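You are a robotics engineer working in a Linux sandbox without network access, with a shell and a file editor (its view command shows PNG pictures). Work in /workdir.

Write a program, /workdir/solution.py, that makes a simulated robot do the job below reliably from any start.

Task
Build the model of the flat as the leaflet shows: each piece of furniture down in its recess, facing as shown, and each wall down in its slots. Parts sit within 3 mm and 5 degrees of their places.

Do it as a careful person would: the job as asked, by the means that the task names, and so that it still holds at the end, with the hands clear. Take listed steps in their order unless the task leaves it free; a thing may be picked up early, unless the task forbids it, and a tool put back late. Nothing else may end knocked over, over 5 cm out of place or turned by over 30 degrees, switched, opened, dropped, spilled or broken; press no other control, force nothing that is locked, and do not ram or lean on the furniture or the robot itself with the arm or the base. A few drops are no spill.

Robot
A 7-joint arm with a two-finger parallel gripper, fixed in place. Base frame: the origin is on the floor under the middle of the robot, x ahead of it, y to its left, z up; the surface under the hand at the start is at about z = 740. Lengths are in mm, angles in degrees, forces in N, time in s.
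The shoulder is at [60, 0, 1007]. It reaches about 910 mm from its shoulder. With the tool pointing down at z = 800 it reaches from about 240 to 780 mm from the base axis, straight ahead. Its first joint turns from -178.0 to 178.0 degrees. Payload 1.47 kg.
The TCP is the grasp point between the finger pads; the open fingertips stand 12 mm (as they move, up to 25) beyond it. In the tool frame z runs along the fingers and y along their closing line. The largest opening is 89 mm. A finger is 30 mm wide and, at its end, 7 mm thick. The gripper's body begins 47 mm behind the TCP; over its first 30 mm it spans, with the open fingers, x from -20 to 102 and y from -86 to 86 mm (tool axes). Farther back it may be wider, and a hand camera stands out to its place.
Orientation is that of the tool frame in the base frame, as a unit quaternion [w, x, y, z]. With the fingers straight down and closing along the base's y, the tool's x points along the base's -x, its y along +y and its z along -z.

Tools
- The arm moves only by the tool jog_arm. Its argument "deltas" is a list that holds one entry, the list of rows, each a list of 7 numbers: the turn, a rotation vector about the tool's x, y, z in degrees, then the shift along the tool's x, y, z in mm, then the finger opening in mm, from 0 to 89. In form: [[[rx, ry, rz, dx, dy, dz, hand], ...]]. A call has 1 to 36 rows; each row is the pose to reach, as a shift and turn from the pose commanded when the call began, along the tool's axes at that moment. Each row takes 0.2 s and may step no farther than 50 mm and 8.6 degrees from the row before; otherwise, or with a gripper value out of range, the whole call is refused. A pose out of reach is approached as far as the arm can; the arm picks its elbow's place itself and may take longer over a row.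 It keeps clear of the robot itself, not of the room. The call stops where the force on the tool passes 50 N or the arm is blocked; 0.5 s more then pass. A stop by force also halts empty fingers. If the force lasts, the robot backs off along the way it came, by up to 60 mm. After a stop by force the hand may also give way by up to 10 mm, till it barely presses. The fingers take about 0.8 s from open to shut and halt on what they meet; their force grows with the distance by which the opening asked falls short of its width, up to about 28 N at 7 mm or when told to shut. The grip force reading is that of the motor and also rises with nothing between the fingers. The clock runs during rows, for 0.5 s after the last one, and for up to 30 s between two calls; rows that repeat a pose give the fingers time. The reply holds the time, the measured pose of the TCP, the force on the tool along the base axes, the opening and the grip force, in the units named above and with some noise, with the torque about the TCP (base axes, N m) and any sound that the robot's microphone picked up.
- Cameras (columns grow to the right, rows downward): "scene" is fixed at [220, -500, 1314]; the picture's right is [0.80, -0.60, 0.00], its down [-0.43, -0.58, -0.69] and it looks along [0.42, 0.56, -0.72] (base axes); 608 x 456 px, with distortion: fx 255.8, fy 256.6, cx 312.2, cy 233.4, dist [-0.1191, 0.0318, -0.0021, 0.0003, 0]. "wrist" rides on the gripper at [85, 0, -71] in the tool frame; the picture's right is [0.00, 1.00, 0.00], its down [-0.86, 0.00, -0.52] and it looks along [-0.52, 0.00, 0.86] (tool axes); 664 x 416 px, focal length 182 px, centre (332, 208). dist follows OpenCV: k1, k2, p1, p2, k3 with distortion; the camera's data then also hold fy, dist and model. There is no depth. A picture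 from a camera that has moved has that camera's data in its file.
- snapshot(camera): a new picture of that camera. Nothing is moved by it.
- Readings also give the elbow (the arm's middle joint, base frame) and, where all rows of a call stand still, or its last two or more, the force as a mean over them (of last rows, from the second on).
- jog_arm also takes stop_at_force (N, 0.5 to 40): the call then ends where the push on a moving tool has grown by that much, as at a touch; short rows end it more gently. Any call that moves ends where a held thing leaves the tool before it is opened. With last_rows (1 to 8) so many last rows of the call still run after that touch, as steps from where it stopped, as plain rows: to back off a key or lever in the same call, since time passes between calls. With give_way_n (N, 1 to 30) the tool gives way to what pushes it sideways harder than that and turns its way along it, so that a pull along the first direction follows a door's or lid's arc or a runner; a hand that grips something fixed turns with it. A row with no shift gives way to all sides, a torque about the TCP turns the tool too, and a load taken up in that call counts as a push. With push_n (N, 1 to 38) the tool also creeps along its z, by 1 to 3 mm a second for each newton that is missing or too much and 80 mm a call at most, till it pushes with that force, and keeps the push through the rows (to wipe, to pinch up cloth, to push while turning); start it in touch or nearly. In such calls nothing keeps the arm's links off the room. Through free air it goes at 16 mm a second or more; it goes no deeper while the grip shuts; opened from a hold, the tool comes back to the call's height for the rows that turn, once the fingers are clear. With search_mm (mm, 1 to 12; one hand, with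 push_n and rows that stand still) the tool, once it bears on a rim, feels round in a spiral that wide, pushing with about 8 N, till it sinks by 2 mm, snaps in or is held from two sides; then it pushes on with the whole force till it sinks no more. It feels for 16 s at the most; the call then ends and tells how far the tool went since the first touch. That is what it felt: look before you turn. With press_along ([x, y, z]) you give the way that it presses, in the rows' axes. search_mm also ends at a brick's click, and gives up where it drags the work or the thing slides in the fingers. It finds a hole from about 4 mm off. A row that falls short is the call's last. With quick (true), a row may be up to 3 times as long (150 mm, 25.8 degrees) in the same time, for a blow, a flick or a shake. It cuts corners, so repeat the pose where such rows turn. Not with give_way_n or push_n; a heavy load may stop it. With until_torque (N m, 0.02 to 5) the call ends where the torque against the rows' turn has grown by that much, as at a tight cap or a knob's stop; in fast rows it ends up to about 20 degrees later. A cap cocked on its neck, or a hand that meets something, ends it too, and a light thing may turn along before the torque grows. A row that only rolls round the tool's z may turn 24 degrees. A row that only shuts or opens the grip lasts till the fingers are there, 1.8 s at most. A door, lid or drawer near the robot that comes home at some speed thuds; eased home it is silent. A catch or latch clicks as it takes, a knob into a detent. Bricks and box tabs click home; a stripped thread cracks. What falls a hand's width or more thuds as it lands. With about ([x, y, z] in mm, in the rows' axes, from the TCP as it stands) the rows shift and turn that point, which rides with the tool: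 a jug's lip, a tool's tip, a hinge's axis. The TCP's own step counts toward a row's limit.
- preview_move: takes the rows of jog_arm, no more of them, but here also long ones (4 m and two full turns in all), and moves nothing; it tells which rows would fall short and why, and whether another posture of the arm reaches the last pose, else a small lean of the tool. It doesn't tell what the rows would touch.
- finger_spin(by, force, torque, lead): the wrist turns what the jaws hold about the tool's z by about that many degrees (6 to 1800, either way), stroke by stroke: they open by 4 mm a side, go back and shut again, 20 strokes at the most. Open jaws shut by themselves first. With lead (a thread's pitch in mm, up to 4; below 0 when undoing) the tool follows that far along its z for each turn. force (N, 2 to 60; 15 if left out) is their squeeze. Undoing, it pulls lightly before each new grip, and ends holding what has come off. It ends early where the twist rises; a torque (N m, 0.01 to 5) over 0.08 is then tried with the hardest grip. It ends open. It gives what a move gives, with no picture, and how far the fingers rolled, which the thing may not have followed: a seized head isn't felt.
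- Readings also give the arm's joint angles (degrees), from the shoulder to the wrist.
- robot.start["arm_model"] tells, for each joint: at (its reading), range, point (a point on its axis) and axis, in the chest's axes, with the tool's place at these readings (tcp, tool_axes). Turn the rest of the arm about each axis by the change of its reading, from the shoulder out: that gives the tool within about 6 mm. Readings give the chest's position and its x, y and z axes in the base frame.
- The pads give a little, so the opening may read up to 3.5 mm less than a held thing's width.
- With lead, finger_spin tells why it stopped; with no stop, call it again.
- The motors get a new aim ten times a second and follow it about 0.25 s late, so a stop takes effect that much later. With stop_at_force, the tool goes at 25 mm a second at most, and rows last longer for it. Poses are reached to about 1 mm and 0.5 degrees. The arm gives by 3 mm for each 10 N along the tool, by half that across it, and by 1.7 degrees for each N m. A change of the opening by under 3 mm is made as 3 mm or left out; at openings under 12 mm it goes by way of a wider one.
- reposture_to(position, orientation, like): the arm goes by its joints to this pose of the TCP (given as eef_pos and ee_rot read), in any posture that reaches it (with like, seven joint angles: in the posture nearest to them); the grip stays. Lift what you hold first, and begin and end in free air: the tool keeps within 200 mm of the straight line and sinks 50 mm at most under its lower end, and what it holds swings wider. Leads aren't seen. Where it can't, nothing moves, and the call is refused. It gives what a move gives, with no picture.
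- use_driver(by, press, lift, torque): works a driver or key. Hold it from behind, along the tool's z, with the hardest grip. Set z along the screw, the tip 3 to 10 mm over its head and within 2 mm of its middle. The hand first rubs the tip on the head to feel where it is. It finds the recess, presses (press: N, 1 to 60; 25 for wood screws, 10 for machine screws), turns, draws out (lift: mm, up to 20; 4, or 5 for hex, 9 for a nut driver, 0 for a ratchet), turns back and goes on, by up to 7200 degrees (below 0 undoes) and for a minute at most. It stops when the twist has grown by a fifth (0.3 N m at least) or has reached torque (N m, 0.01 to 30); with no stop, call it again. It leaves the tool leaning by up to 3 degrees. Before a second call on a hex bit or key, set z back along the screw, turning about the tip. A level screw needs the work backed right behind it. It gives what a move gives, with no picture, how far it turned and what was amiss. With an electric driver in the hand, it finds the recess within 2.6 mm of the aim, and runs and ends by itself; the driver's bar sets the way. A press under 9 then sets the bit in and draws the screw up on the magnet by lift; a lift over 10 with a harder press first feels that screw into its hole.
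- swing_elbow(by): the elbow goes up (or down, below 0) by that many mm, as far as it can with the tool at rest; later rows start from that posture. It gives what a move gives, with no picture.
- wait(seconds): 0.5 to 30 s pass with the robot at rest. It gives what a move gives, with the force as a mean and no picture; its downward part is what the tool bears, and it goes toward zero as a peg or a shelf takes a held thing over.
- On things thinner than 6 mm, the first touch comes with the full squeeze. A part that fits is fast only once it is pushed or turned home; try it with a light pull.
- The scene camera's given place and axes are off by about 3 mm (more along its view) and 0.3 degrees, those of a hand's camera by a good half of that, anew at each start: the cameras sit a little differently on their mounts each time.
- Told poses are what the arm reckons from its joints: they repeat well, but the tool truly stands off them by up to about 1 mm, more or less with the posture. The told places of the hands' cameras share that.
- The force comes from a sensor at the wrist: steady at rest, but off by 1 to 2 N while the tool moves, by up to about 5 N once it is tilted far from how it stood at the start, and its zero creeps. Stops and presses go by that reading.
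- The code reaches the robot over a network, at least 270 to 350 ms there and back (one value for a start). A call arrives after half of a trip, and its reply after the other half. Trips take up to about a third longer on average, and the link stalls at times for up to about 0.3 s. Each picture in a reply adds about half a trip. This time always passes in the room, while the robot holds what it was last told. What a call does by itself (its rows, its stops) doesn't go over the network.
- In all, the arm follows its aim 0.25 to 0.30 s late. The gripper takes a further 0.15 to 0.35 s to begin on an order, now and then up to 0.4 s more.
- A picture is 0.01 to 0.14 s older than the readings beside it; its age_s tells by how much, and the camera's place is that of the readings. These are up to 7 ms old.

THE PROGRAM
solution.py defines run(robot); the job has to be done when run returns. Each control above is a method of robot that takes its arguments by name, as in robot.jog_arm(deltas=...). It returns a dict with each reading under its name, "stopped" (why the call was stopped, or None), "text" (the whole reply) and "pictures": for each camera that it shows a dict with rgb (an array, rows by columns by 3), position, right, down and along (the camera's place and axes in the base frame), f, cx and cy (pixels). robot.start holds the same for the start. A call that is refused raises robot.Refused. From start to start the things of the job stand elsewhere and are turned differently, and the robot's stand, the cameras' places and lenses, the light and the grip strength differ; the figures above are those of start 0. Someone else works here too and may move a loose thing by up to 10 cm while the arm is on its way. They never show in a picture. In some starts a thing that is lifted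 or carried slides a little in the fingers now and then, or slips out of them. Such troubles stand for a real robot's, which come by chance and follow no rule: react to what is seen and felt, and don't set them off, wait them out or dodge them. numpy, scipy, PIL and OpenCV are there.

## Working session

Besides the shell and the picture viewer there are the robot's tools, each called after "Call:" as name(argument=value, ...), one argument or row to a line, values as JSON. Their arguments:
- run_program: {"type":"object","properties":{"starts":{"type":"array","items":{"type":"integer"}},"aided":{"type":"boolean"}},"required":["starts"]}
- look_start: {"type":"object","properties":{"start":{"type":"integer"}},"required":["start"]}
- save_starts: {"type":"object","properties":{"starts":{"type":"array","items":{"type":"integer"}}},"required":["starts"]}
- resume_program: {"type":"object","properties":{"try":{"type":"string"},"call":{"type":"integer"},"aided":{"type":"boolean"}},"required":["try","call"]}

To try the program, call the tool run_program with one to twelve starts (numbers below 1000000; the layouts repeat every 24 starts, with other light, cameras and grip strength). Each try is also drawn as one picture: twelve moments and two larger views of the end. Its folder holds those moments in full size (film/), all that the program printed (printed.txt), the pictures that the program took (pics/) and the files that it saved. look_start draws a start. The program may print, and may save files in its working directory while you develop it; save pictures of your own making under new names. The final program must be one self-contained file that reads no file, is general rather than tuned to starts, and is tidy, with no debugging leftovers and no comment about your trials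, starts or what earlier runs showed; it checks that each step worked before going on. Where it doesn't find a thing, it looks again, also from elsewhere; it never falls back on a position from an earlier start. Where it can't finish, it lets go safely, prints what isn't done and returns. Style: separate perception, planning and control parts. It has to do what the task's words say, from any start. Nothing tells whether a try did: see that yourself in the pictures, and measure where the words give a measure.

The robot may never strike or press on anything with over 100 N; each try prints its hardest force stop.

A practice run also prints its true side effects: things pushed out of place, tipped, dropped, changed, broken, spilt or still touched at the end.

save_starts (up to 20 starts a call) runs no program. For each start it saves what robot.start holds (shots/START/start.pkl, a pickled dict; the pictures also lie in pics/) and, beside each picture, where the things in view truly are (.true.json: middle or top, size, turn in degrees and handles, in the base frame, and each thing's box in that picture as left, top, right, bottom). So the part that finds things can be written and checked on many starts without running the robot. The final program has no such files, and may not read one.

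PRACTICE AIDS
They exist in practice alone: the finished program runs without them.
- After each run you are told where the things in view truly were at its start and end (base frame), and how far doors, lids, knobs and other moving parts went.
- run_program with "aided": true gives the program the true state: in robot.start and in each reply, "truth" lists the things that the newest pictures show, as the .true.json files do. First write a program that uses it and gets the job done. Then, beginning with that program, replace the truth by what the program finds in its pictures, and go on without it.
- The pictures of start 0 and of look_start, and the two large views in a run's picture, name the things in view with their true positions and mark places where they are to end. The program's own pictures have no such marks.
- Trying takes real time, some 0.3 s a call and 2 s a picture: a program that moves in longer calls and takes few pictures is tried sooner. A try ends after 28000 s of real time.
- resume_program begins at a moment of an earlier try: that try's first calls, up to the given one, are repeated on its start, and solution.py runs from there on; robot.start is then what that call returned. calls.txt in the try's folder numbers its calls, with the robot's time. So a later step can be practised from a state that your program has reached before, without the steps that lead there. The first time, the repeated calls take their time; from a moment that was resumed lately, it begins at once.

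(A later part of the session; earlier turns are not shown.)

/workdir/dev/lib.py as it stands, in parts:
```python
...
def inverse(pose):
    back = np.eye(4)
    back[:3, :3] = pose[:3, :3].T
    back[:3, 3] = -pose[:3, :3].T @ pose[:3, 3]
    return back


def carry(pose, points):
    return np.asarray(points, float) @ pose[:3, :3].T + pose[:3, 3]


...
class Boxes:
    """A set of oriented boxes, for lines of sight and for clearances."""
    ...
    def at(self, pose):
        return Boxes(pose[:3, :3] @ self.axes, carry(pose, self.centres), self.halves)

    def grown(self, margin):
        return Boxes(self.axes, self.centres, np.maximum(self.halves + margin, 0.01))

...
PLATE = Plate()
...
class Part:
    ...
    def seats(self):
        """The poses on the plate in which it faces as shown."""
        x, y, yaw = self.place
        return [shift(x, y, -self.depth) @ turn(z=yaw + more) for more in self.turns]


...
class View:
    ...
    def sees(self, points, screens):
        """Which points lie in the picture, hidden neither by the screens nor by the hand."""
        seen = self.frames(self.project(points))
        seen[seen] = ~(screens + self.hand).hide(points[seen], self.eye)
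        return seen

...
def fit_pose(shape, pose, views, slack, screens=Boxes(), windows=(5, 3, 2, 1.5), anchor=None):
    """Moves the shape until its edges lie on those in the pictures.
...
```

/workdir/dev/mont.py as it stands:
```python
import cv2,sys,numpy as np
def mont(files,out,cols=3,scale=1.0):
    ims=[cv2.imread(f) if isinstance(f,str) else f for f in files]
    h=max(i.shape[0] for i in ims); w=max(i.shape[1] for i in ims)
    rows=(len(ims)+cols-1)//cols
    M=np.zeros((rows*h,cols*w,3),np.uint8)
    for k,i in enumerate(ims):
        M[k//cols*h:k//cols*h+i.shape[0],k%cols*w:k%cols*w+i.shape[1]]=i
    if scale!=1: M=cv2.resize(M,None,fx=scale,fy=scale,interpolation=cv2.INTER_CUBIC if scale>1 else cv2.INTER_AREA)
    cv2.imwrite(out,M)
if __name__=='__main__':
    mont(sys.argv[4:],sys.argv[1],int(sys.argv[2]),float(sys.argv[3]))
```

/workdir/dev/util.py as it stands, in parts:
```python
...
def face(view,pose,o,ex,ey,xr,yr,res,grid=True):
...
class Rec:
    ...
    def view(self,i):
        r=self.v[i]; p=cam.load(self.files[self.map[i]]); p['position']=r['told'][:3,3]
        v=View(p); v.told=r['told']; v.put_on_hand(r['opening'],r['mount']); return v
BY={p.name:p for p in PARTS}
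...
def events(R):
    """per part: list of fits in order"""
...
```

```bash
cd /workdir; cat > dev/t18.py <<'E'
from util import *
ims=[]
for run,k in [('017_start0',0),('017_start2',2),('017_start3',4),('017_start3',6)]:
    R=Rec(run); E=events(R); e=E[k]; f=e['plate'][0]
    v=R.view(f['views'][0]); scr=Boxes(*f['screens'])+sum((BY[q['name']].shape.hull.grown(1.5).at(f['out']@BY[q['name']].seats()[0]) for q in E[:k]),Boxes())
    P=fit_pose(PLATE,f['out'],[v],[1,1,1,3,3,3],scr,(3,2,1.5,1.5)).pose
    eye=carry(inverse(P),v.eye); print(eye)
    cs=sorted([(170*a,140*b) for a in(-1,1) for b in(-1,1)],key=lambda c:np.hypot(*(eye[:2]-c))+1e3*(~v.sees(carry(P,[[c[0]*.93,c[1]*.93,0]]),scr))[0])[:2]
    for cx,cy in cs:
        x0=cx-50 if cx>0 else cx-10; y0=cy-50 if cy>0 else cy-10; print('   ',cx,cy)
        ims.append(face(v,P,[0,0,0],[1,0,0],[0,1,0],(x0,x0+60),(y0,y0+60),.16))
mont(ims,'dev/m1.png',4)
E
python dev/t18.py
```

```text
[  0.9  100.99 133.35]
    -170 -140
    170 140
[-136.36   10.8   132.52]
    170 -140
    -170 140
[ 12.68  19.45 136.78]
    170 -140
    170 140
[ -25.34 -100.69  157.94]
    170 140
    -170 -140
```

View /workdir/dev/m1.png

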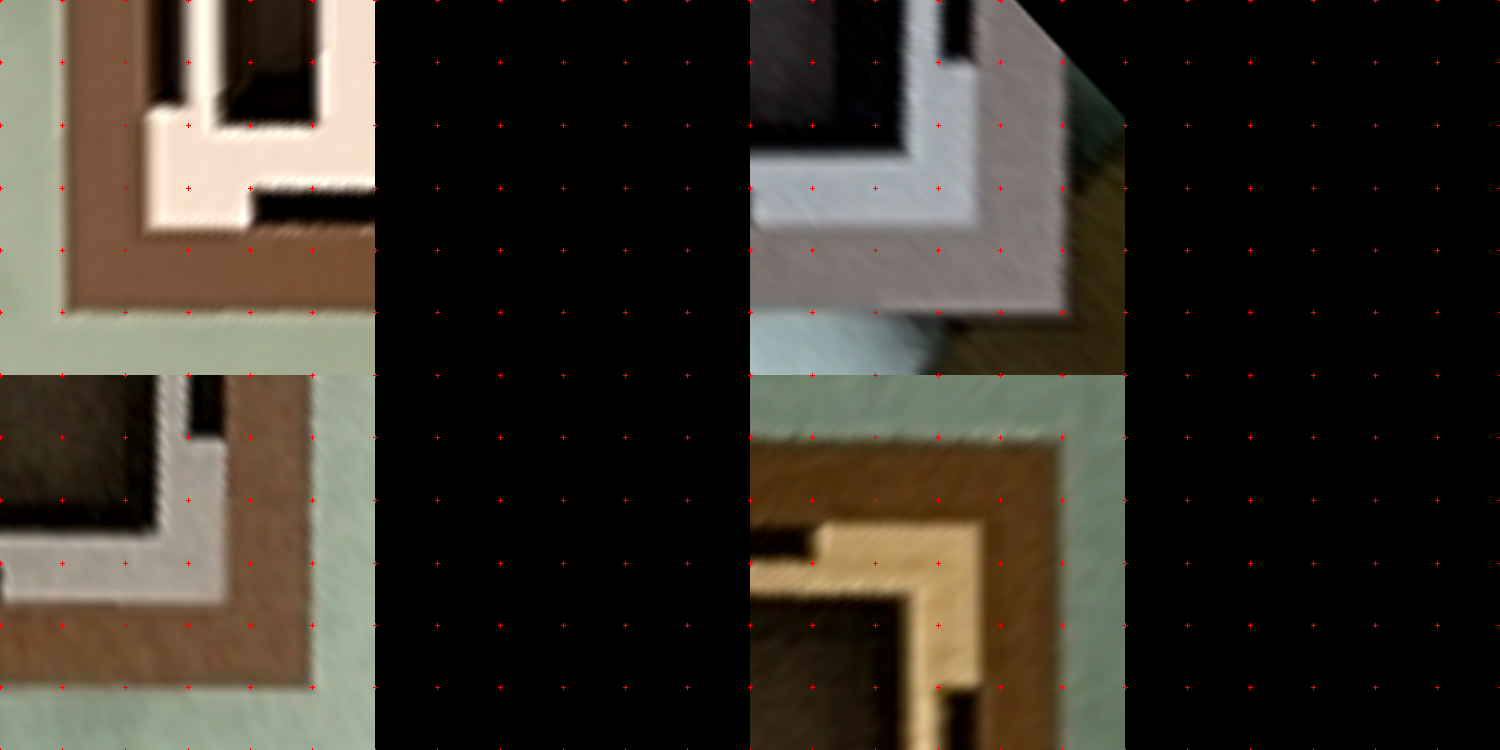

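```bash
cd /workdir; ls; wc -l src/*.py dev/*.py; cat build.sh
```

```text
build.sh
dev
pics
runs
shots
solution.py
src
start0
   148 src/a_geometry.py
   108 src/b_kit.py
   109 src/b_parts.py
    41 src/b_zhand.py
   188 src/c_vision.py
   207 src/d_finding.py
    51 src/d_scene.py
   127 src/d_spotting.py
   320 src/e_planning.py
    78 src/f_control.py
   325 src/g_job.py
    56 dev/ba_plate.py
    28 dev/base.py
    36 dev/cam.py
     7 dev/crops.py
  1702 dev/lib.py
    45 dev/meas.py
    12 dev/mont.py
    41 dev/plate0.py
     5 dev/sub.py
    11 dev/t1.py
     5 dev/t10.py
    22 dev/t11.py
    13 dev/t12.py
    16 dev/t13.py
     9 dev/t14.py
    13 dev/t15.py
     7 dev/t16.py
    27 dev/t17.py
    12 dev/t18.py
    15 dev/t2.py
    12 dev/t3.py
    20 dev/t4.py
    16 dev/t5.py
    33 dev/t6.py
     8 dev/t7.py
    23 dev/t8.py
     9 dev/t9.py
    86 dev/util.py
    24 dev/x_rec.py
    19 dev/x_survey.py
     5 dev/x_walls.py
  4039 total
#!/bin/bash
cd /workdir; cat $(ls src/*.py | LC_ALL=C sort) > dev/lib.py; cat dev/lib.py "$@" > solution.py
```

```bash
cd /workdir; cat src/a_geometry.py src/b_kit.py src/b_parts.py src/b_zhand.py
```

```text
"""Builds the model flat: furniture into its recesses, then the walls into their slots.

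Parts: geometry, the kit (what the leaflet shows), perception, planning, control, the job.
Lengths are in mm, angles in degrees, forces in N. Poses are 4 x 4 matrices.
"""
import itertools
from dataclasses import dataclass, field

import cv2
import numpy as np
from scipy import ndimage
from scipy.optimize import least_squares, linear_sum_assignment
from scipy.spatial.transform import Rotation

# ======================================================================================
# Geometry
# ======================================================================================

UP = np.array([0.0, 0.0, 1.0])


def shift(x=0.0, y=0.0, z=0.0):
    pose = np.eye(4)
    pose[:3, 3] = x, y, z
    return pose


def turn(x=0.0, y=0.0, z=0.0):
    """The pose that turns by this rotation vector."""
    pose = np.eye(4)
    pose[:3, :3] = cv2.Rodrigues(np.radians([float(x), float(y), float(z)]))[0]
    return pose


def twist(step):
    """The pose for a rotation vector and a shift, given as six numbers."""
    return shift(*step[3:]) @ turn(*step[:3])


def untwist(pose):
    return np.r_[Rotation.from_matrix(pose[:3, :3]).as_rotvec(degrees=True), pose[:3, 3]]


def inverse(pose):
    back = np.eye(4)
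    back[:3, :3] = pose[:3, :3].T
    back[:3, 3] = -pose[:3, :3].T @ pose[:3, 3]
    return back


def carry(pose, points):
    return np.asarray(points, float) @ pose[:3, :3].T + pose[:3, 3]


def heading(pose):
    return float(np.degrees(np.arctan2(pose[1, 0], pose[0, 0])))


def lean(pose):
    """The angle between the pose's z axis and the vertical."""
    return float(np.degrees(np.arccos(np.clip(pose[2, 2], -1, 1))))


def level(pose, z=None):
    """The upright pose nearest to this one, if wanted at another height."""
    return shift(pose[0, 3], pose[1, 3], pose[2, 3] if z is None else z) @ turn(z=heading(pose))


def apart(a, b):
    """The distance and the angle between two poses."""
    step = untwist(inverse(a) @ b)
    return float(np.linalg.norm(step[3:])), float(np.linalg.norm(step[:3]))


def between(a, b, part):
    return a @ twist(untwist(inverse(a) @ b) * part)


def unit(vectors):
    return vectors / np.maximum(np.linalg.norm(vectors, axis=-1, keepdims=True), 1e-9)


def spread(low, high, step):
    """Evenly spaced numbers between two ends, about a step apart."""
    count = max(1, int(round((high - low) / step)))
    return low + (np.arange(count) + 0.5) * (high - low) / count


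class Boxes:
    """A set of oriented boxes, for lines of sight and for clearances."""

    def __init__(self, axes=(), centres=(), halves=()):
        self.axes = np.reshape(axes, (-1, 3, 3)).astype(float)
        self.centres = np.reshape(centres, (-1, 3)).astype(float)
        self.halves = np.reshape(halves, (-1, 3)).astype(float)

    @classmethod
    def spanning(cls, *spans):
        """Boxes along the axes, each given as x0, x1, y0, y1, z0, z1."""
        spans = np.reshape(spans, (-1, 3, 2)).astype(float)
        return cls([np.eye(3)] * len(spans), spans.mean(2), np.abs(np.diff(spans)[..., 0]) / 2)

    def __len__(self):
        return len(self.centres)

    def __add__(self, other):
        return Boxes(np.r_[self.axes, other.axes], np.r_[self.centres, other.centres],
                     np.r_[self.halves, other.halves])

    def at(self, pose):
        return Boxes(pose[:3, :3] @ self.axes, carry(pose, self.centres), self.halves)

    def grown(self, margin):
        return Boxes(self.axes, self.centres, np.maximum(self.halves + margin, 0.01))

    def corners(self):
        signs = np.array(list(itertools.product((-1, 1), repeat=3)))
        reach = np.einsum("bij,bkj->bki", self.axes, self.halves[:, None] * signs)
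        return (self.centres[:, None] + reach).reshape(-1, 3)

    def hide(self, points, eye):
        """Which of the points can't be seen from the eye."""
        if not len(self) or not len(points):
            return np.zeros(len(points), bool)
        start = np.einsum("bi,bij->bj", eye - self.centres, self.axes)[:, None]
        way = (points - eye) @ self.axes
        way = np.where(np.abs(way) < 1e-9, 1e-9, way)
        middle, reach = -start / way, self.halves[:, None] / np.abs(way)
        enter, leave = (middle - reach).max(2), (middle + reach).min(2)
        return ((enter < leave) & (leave > 0) & (enter < 1)).any(0)

    def gap(self, other, far=60.0):
        """The clearance to other boxes, at most `far`; below zero where they overlap."""
        if not len(self) or not len(other):
            return far
        offset = other.centres[None] - self.centres[:, None]
        radii = np.linalg.norm(self.halves, axis=1)[:, None] + np.linalg.norm(other.halves, axis=1)
        i, j = np.nonzero(np.linalg.norm(offset, axis=2) - radii < far)
        if not len(i):
            return far
        a, b = self.axes[i].transpose(0, 2, 1), other.axes[j].transpose(0, 2, 1)
        crossed = np.cross(a[:, :, None], b[:, None]).reshape(-1, 9, 3)
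        ways = unit(np.concatenate([a, b, crossed], 1))
        extent = (np.abs(ways @ self.axes[i]) @ self.halves[i][..., None]
                  + np.abs(ways @ other.axes[j]) @ other.halves[j][..., None])[..., 0]
        gaps = np.abs(ways @ offset[i, j][..., None])[..., 0] - extent
        gaps[np.linalg.norm(ways, axis=2) < 0.5] = -np.inf
        return float(min(far, gaps.max(1).min()))


# ======================================================================================
# The kit: the parts' shapes, and their places as the leaflet shows them
# ======================================================================================

class Shape:
    """A thing made of coloured blocks (colour, x0, x1, y0, y1, z0, z1), standing on z = 0.

    Its front looks along -y. `paint` lies flush in the blocks' faces. From these come the
    sample points on its edges and faces that pictures are compared with.
    """

    def __init__(self, blocks, paint=(), step=3.0):
        self.blocks = Boxes.spanning(*[block[1:] for block in blocks])
        corners = self.blocks.corners()
        self.low, self.high = corners.min(0), corners.max(0)
        self.size = self.high - self.low
        self.hull = Boxes.spanning(np.c_[self.low, self.high])
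        self.colour_names = np.array([block[0] for block in [*blocks, *paint]] + [""])
        self.spans = np.reshape([block[1:] for block in [*blocks, *paint]], (-1, 3, 2))
        self.edge_points, self.edge_ways = self._sample_edges(step)
        self.edge_light = np.zeros_like(self.edge_ways)
        self.face_points, self.face_normals, self.face_colours = self._sample_faces(step)

    def colour_at(self, points):
        inside = ((points[:, None] > self.spans[..., 0])
                  & (points[:, None] < self.spans[..., 1])).all(2)
        last = inside.shape[1] - 1 - inside[:, ::-1].argmax(1)
        return self.colour_names[np.where(inside[:, :len(self.blocks)].any(1), last, -1)]

    def _sample_edges(self, step):
        points, ways, axes = [], [], np.eye(3)
        for span, (a, b, c) in itertools.product(self.spans, [(0, 1, 2), (1, 2, 0), (2, 0, 1)]):
            if span[a, 1] - span[a, 0] < 4:
                continue
            for u, v in itertools.product(span[b], span[c]):
                line = np.outer(spread(span[a, 0] + 1, span[a, 1] - 1, min(step, np.ptp(span[a]) / 8)), axes[a])
                line += u * axes[b] + v * axes[c]
                around = np.array([self.colour_at(line + 0.1 * (i * axes[b] + j * axes[c]))
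                                   for i in (-1, 1) for j in (-1, 1)]).T
                real = [list(row).count("") % 2 == 1 or ("" in row and len(set(row)) > 2)
                        for row in around]
                points += list(line[real])
                ways += [axes[a]] * sum(real)
        points, first = np.unique(np.round(points, 2), axis=0, return_index=True)
        return points, np.array(ways)[first]

    def _sample_faces(self, step):
        points, normals = [], []
        for span, axis, side in itertools.product(self.spans[:len(self.blocks)], range(3), (0, 1)):
            ticks = [[span[k, side]] if k == axis else spread(*span[k], step) for k in range(3)]
            grid = np.array(list(itertools.product(*ticks)))
            normal = np.eye(3)[axis] * (2 * side - 1)
            bare = grid[self.colour_at(grid + 0.1 * normal) == ""]
            points += list(bare)
            normals += [normal] * len(bare)
        points, normals = np.array(points), np.array(normals)
        return points, normals, self.colour_at(points - 0.1 * normals)


RECESSES = [(-85, 103, 120, 24), (-105, 40, 80, 32), (15, 80, 24, 70), (62, 104, 38, 22),
            (122, 75, 46, 80), (119, -20, 52, 24), (10, -69, 34, 88), (-137, -75, 16, 70),
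            (60, -105, 34, 20), (130, -82, 30, 66)]
ROUND_RECESS = (-65, -70, 14)
SLOTS = [(-153, 65.5, 5.7, 83), (-153, -71.5, 5.7, 71), (153, 0, 5.7, 200), (0, 123, 260, 5.7),
         (-72.5, -123, 135, 5.7), (75, -123, 90, 5.7), (35, 76.5, 5.7, 61), (35, -57.5, 5.7, 99),
         (46, -40, 10, 5.7), (118, -40, 46, 5.7)]
PLATE_SIZE = (340, 280, 27.3)
FLOOR_SIZE = (312, 252)


class Plate:
    """The model's base. Its origin is the middle of its top, x to the right, y to the back."""

    def __init__(self):
        length, width, height = PLATE_SIZE
        self.blocks = self.hull = Boxes.spanning(
            (-length / 2, length / 2, -width / 2, width / 2, -height, 0))
        points, light = [], []
        for x, y, *size in RECESSES + SLOTS:
            for axis, sign in itertools.product((0, 1), (-1, 1)):
                outward, along = np.eye(3)[axis] * sign, np.eye(3)[1 - axis]
                reach = size[1 - axis] / 2 - 1.5
                for place in spread(-reach, reach, 4):
                    points.append([x, y, 0] + outward * (size[axis] / 2 + 0.25) + along * place)
                    light.append(outward)
        x, y, radius = ROUND_RECESS
        for angle in spread(0, 2 * np.pi, 0.3):
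            light.append([np.cos(angle), np.sin(angle), 0])
            points.append([x, y, 0] + np.multiply(light[-1], radius + 0.25))
        points, light = np.array(points), np.array(light)
        on_floor = (np.abs(points + light)[:, :2] < np.divide(FLOOR_SIZE, 2)).all(1)
        self.edge_points, self.edge_light = points[on_floor], light[on_floor]
        self.edge_ways = np.cross(UP, self.edge_light)

    @staticmethod
    def brightness(x, y):
        """How light the empty plate is at these places, from 0 to 1."""
        floor = (np.abs(x) < FLOOR_SIZE[0] / 2) & (np.abs(y) < FLOOR_SIZE[1] / 2)
        light = np.where(floor, np.where(x < 35, 1.0, np.where(y > -40, 0.8, 0.6)), 0.3)
        for cx, cy, length, width in RECESSES + SLOTS:
            light[(np.abs(x - cx) < length / 2) & (np.abs(y - cy) < width / 2)] = 0.1
        light[np.hypot(x - ROUND_RECESS[0], y - ROUND_RECESS[1]) < ROUND_RECESS[2]] = 0.1
        return light


PLATE = Plate()


class Drum(Shape):
    """An upright cylinder with a top of another colour."""

    def __init__(self, radius, height, side, top, step=3.0):
        super().__init__([(top, -radius, radius, -radius, radius, 0, height)])
        stave = Boxes.spanning((-0.96 * radius, 0.96 * radius, -radius / 4, radius / 4, 0, height))
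        self.blocks = sum((stave.at(turn(z=yaw)) for yaw in range(0, 180, 30)), Boxes())
        angles = spread(0, 2 * np.pi, step / radius)
        ring = np.c_[np.cos(angles), np.sin(angles), 0 * angles]
        self.edge_points = np.r_[radius * ring + height * UP, (radius - 0.4) * ring + 0.5 * UP]
        self.edge_ways = np.cross(UP, np.r_[ring, ring])
        self.edge_light = np.zeros_like(self.edge_ways)
        lid = self.face_points[self.face_normals[:, 2] > 0]
        lid = lid[np.hypot(lid[:, 0], lid[:, 1]) < radius - 1]
        levels = spread(0, height - 2, step)
        self.face_points = np.concatenate([lid] + [radius * ring + z * UP for z in levels])
        self.face_normals = np.concatenate([[UP] * len(lid)] + [ring] * len(levels))
        self.face_colours = np.array([top] * len(lid) + [side] * len(ring) * len(levels))


def cabinet(colour, length, depth, height, worktop=0.0, more=(), paint=()):
    x, y = length / 2, depth / 2
    blocks = [(colour, -x, x, -y, y, 0, height - worktop)]
    if worktop:
        blocks.append(("white", -x, x, -y, y, height - worktop, height))
    return Shape([*blocks, *more], paint)


def wall(length, tabs, door=None, windows=()):
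    """A wall from its tabs (x0, x1), its door (x0, x1) and its windows (x0, x1, z0, z1)."""
    end = length / 2
    spans = [(-end, end, TAB, 100)] if door is None else [
        (-end, door[0], TAB, 100), (*door, 91, 100), (door[1], end, TAB, 100)]
    spans += [(*tab, 0, TAB) for tab in tabs]
    paint = [("pane", x0, x1, -3, 3, z0, z1) for x0, x1, z0, z1 in windows]
    return Shape([("white", x0, x1, -3, 3, z0, z1) for x0, x1, z0, z1 in spans],
                 paint + [("slate", -end, end, -3, 3, 99.5, 100)], step=4.0)


@dataclass(eq=False)
class Part:
    """A part of the kit, and where it belongs on the plate."""
    name: str
    shape: Shape
    place: tuple
    turns: tuple = (0,)
    handles: tuple = ()
    is_wall: bool = False

    @property
    def depth(self):
        """How far it stands in the plate."""
        return TAB if self.is_wall else RECESS_DEPTH

    def seats(self):
        """The poses on the plate in which it faces as shown."""
        x, y, yaw = self.place
        return [shift(x, y, -self.depth) @ turn(z=yaw + more) for more in self.turns]


TAB = 12.0
RECESS_DEPTH = 6.3
PARTS = [
    Part("kitchen counter", cabinet("blue", 120, 24, 41.4, 2, paint=[
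        ("black", -45, -19, -9, 9, 41, 41.4), ("black", -40, -20, -12, -11, 13, 32)]), (-85, 103, 0)),
    Part("kitchen island", cabinet("blue", 80, 32, 41.4, 2, paint=[
        ("grey", 8, 28, -12, 4, 41, 41.4)]), (-105, 40, 180)),
    Part("tv unit", cabinet("pale", 70, 16, 24, more=[("black", -21, 21, 1.3, 3.7, 26, 50)]),
         (-137, -75, 90)),
    Part("coffee table", Drum(14, 23, "yellow", "white"), (-65, -70, 0), tuple(range(0, 360, 15))),
    Part("sofa", cabinet("navy", 88, 34, 22, more=[
        ("navy", -43.5, 43.5, 9, 17, 22, 34), ("navy", -43.5, -36.5, -17, 9, 22, 29.5),
        ("navy", 36.5, 43.5, -17, 9, 22, 29.5)]), (10, -69, -90)),
    Part("desk", cabinet("orange", 38, 22, 34.5, more=[("black", -11, 11, 4, 6.5, 35, 50)]),
         (62, 104, 0)),
    Part("washstand", cabinet("green", 34, 20, 39.4, 2, paint=[("grey", -9, 9, -6, 6, 39, 39.4)]),
         (60, -105, 180), handles=((-8.5, 31), (8.5, 31))),
    Part("bathtub", Shape([
        ("white", -33, 33, -15, 15, 0, 14), ("white", -33, 33, -15, -11, 14, 28),
        ("white", -33, 33, 11, 15, 14, 28), ("white", -33, -29, -11, 11, 14, 28),
        ("white", 29, 33, -11, 11, 14, 28)], [("teal", -29.5, 29.5, -11.5, 11.5, 13, 27.5)]),
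         (130, -82, 90), (0, 180)),
    Part("bed", cabinet("oak", 46, 80, 20, more=[
        ("oak", -23, 23, 37, 40, 20, 40), ("grey", -21.5, 21.5, -38.5, 20.5, 20, 27),
        ("white", -21.5, 21.5, 20.5, 35, 20, 26)]), (122, 75, 0)),
    Part("wardrobe", cabinet("brown", 52, 24, 82), (119, -20, 180), handles=((-13, 46.5), (13, 46.5))),
    Part("larder", cabinet("blue", 70, 24, 86), (15, 80, -90),
         handles=((-23.3, 46), (0, 46), (23.3, 46))),
    Part("long inner wall", wall(238, [(-107, -8), (46, 107)], door=(2, 36)), (35, 0, 90), is_wall=True),
    Part("short inner wall", wall(110, [(-53, -43), (1, 47)], door=(-39, -7)), (94, -40, 0), is_wall=True),
    Part("side wall", wall(238, [(-100, 100)], windows=[(-24, 24, 58, 86)]), (153, 0, 90), (0, 180),
         is_wall=True),
    Part("entrance wall", wall(238, [(-107, -36), (24, 107)], door=(-28, 16)), (-153, 0, 90), is_wall=True),
    Part("balcony wall", wall(312, [(-140, -5), (30, 120)], windows=[(-136, 15, 22, 90)]), (0, -123, 0),
         is_wall=True),
    Part("back wall", wall(312, [(-130, 130)], windows=[(-106, -54, 58, 90), (54, 106, 58, 90)]),
         (0, 123, 0), (0, 180), is_wall=True),
]
FURNITURE = [part for part in PARTS if not part.is_wall]
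WALLS = [part for part in PARTS if part.is_wall]
RACK_LIFT = 8.0
RACK_ROWS = [(110, 100), (238, 60), (238, 20), (238, -20), (312, -60), (312, -100)]
RACK = Boxes.spanning((-105, 105, -128, 128, 0, 32))
LEAFLET = Shape([("white", -210, 210, 2, 6, 5, 305)], step=12.0)
LEAFLET_LEAN = turn(x=-30)
LEAFLET_BULK = (Boxes.spanning((-212, 212, -2, 30, -4, 310)).at(LEAFLET_LEAN)
                + Boxes.spanning((-212, 212, 75, 170, 0, 130)))


# ======================================================================================
# The hand's shape
# ======================================================================================

WIDEST = 89.0
CAMERA = shift(85, 0, -70) @ turn(y=-31.13) @ turn(z=90)


def tip_reach(opening):
    """How far the fingertips stand beyond the TCP."""
    return float(np.interp(opening, [0, 6, 16, 24, 34, 46, 55, 70, 89],
                           [24.1, 24.6, 25.1, 25.1, 24.5, 23.2, 21.8, 18.5, 12.2]))


def finger_boxes(opening):
    tip, inner = tip_reach(opening), opening / 2
    spans = []
    for side in (-1, 1):
        for half, near, far, low, high in [(15.5, 0, 7, 0, 40), (8.5, 7, 11.5, 9, 40),
                                           (13, 1, 19, 38, 66), (9, 17, 34, 43, 72),
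                                           (9, 32, 50, 52, 92)]:
            spans.append((-half, half, side * (inner + near), side * (inner + far),
                          tip - high, tip - low))
    return Boxes.spanning(*spans)


PALM = Boxes.spanning((-26, 35, -52, 52, -100, -46.5))
HAND_BODY = PALM + Boxes.spanning((-40, 40, -52, 52, -190, -85), (-62, -30, -22, 22, -128, -83),
                                  (35, 80, -10, 10, -128, -78), (76, 112, -18, 18, -102, -58),
                                  (-55, 55, -55, 55, -300, -190))


def hand_boxes(opening):
    return finger_boxes(opening) + HAND_BODY


def hand_outline(opening):
    """What of the hand stands in the wrist camera's way, with room for the mount's play."""
    return (finger_boxes(opening) + PALM).grown(np.array([2.5, 2.0, 2.5]))
```

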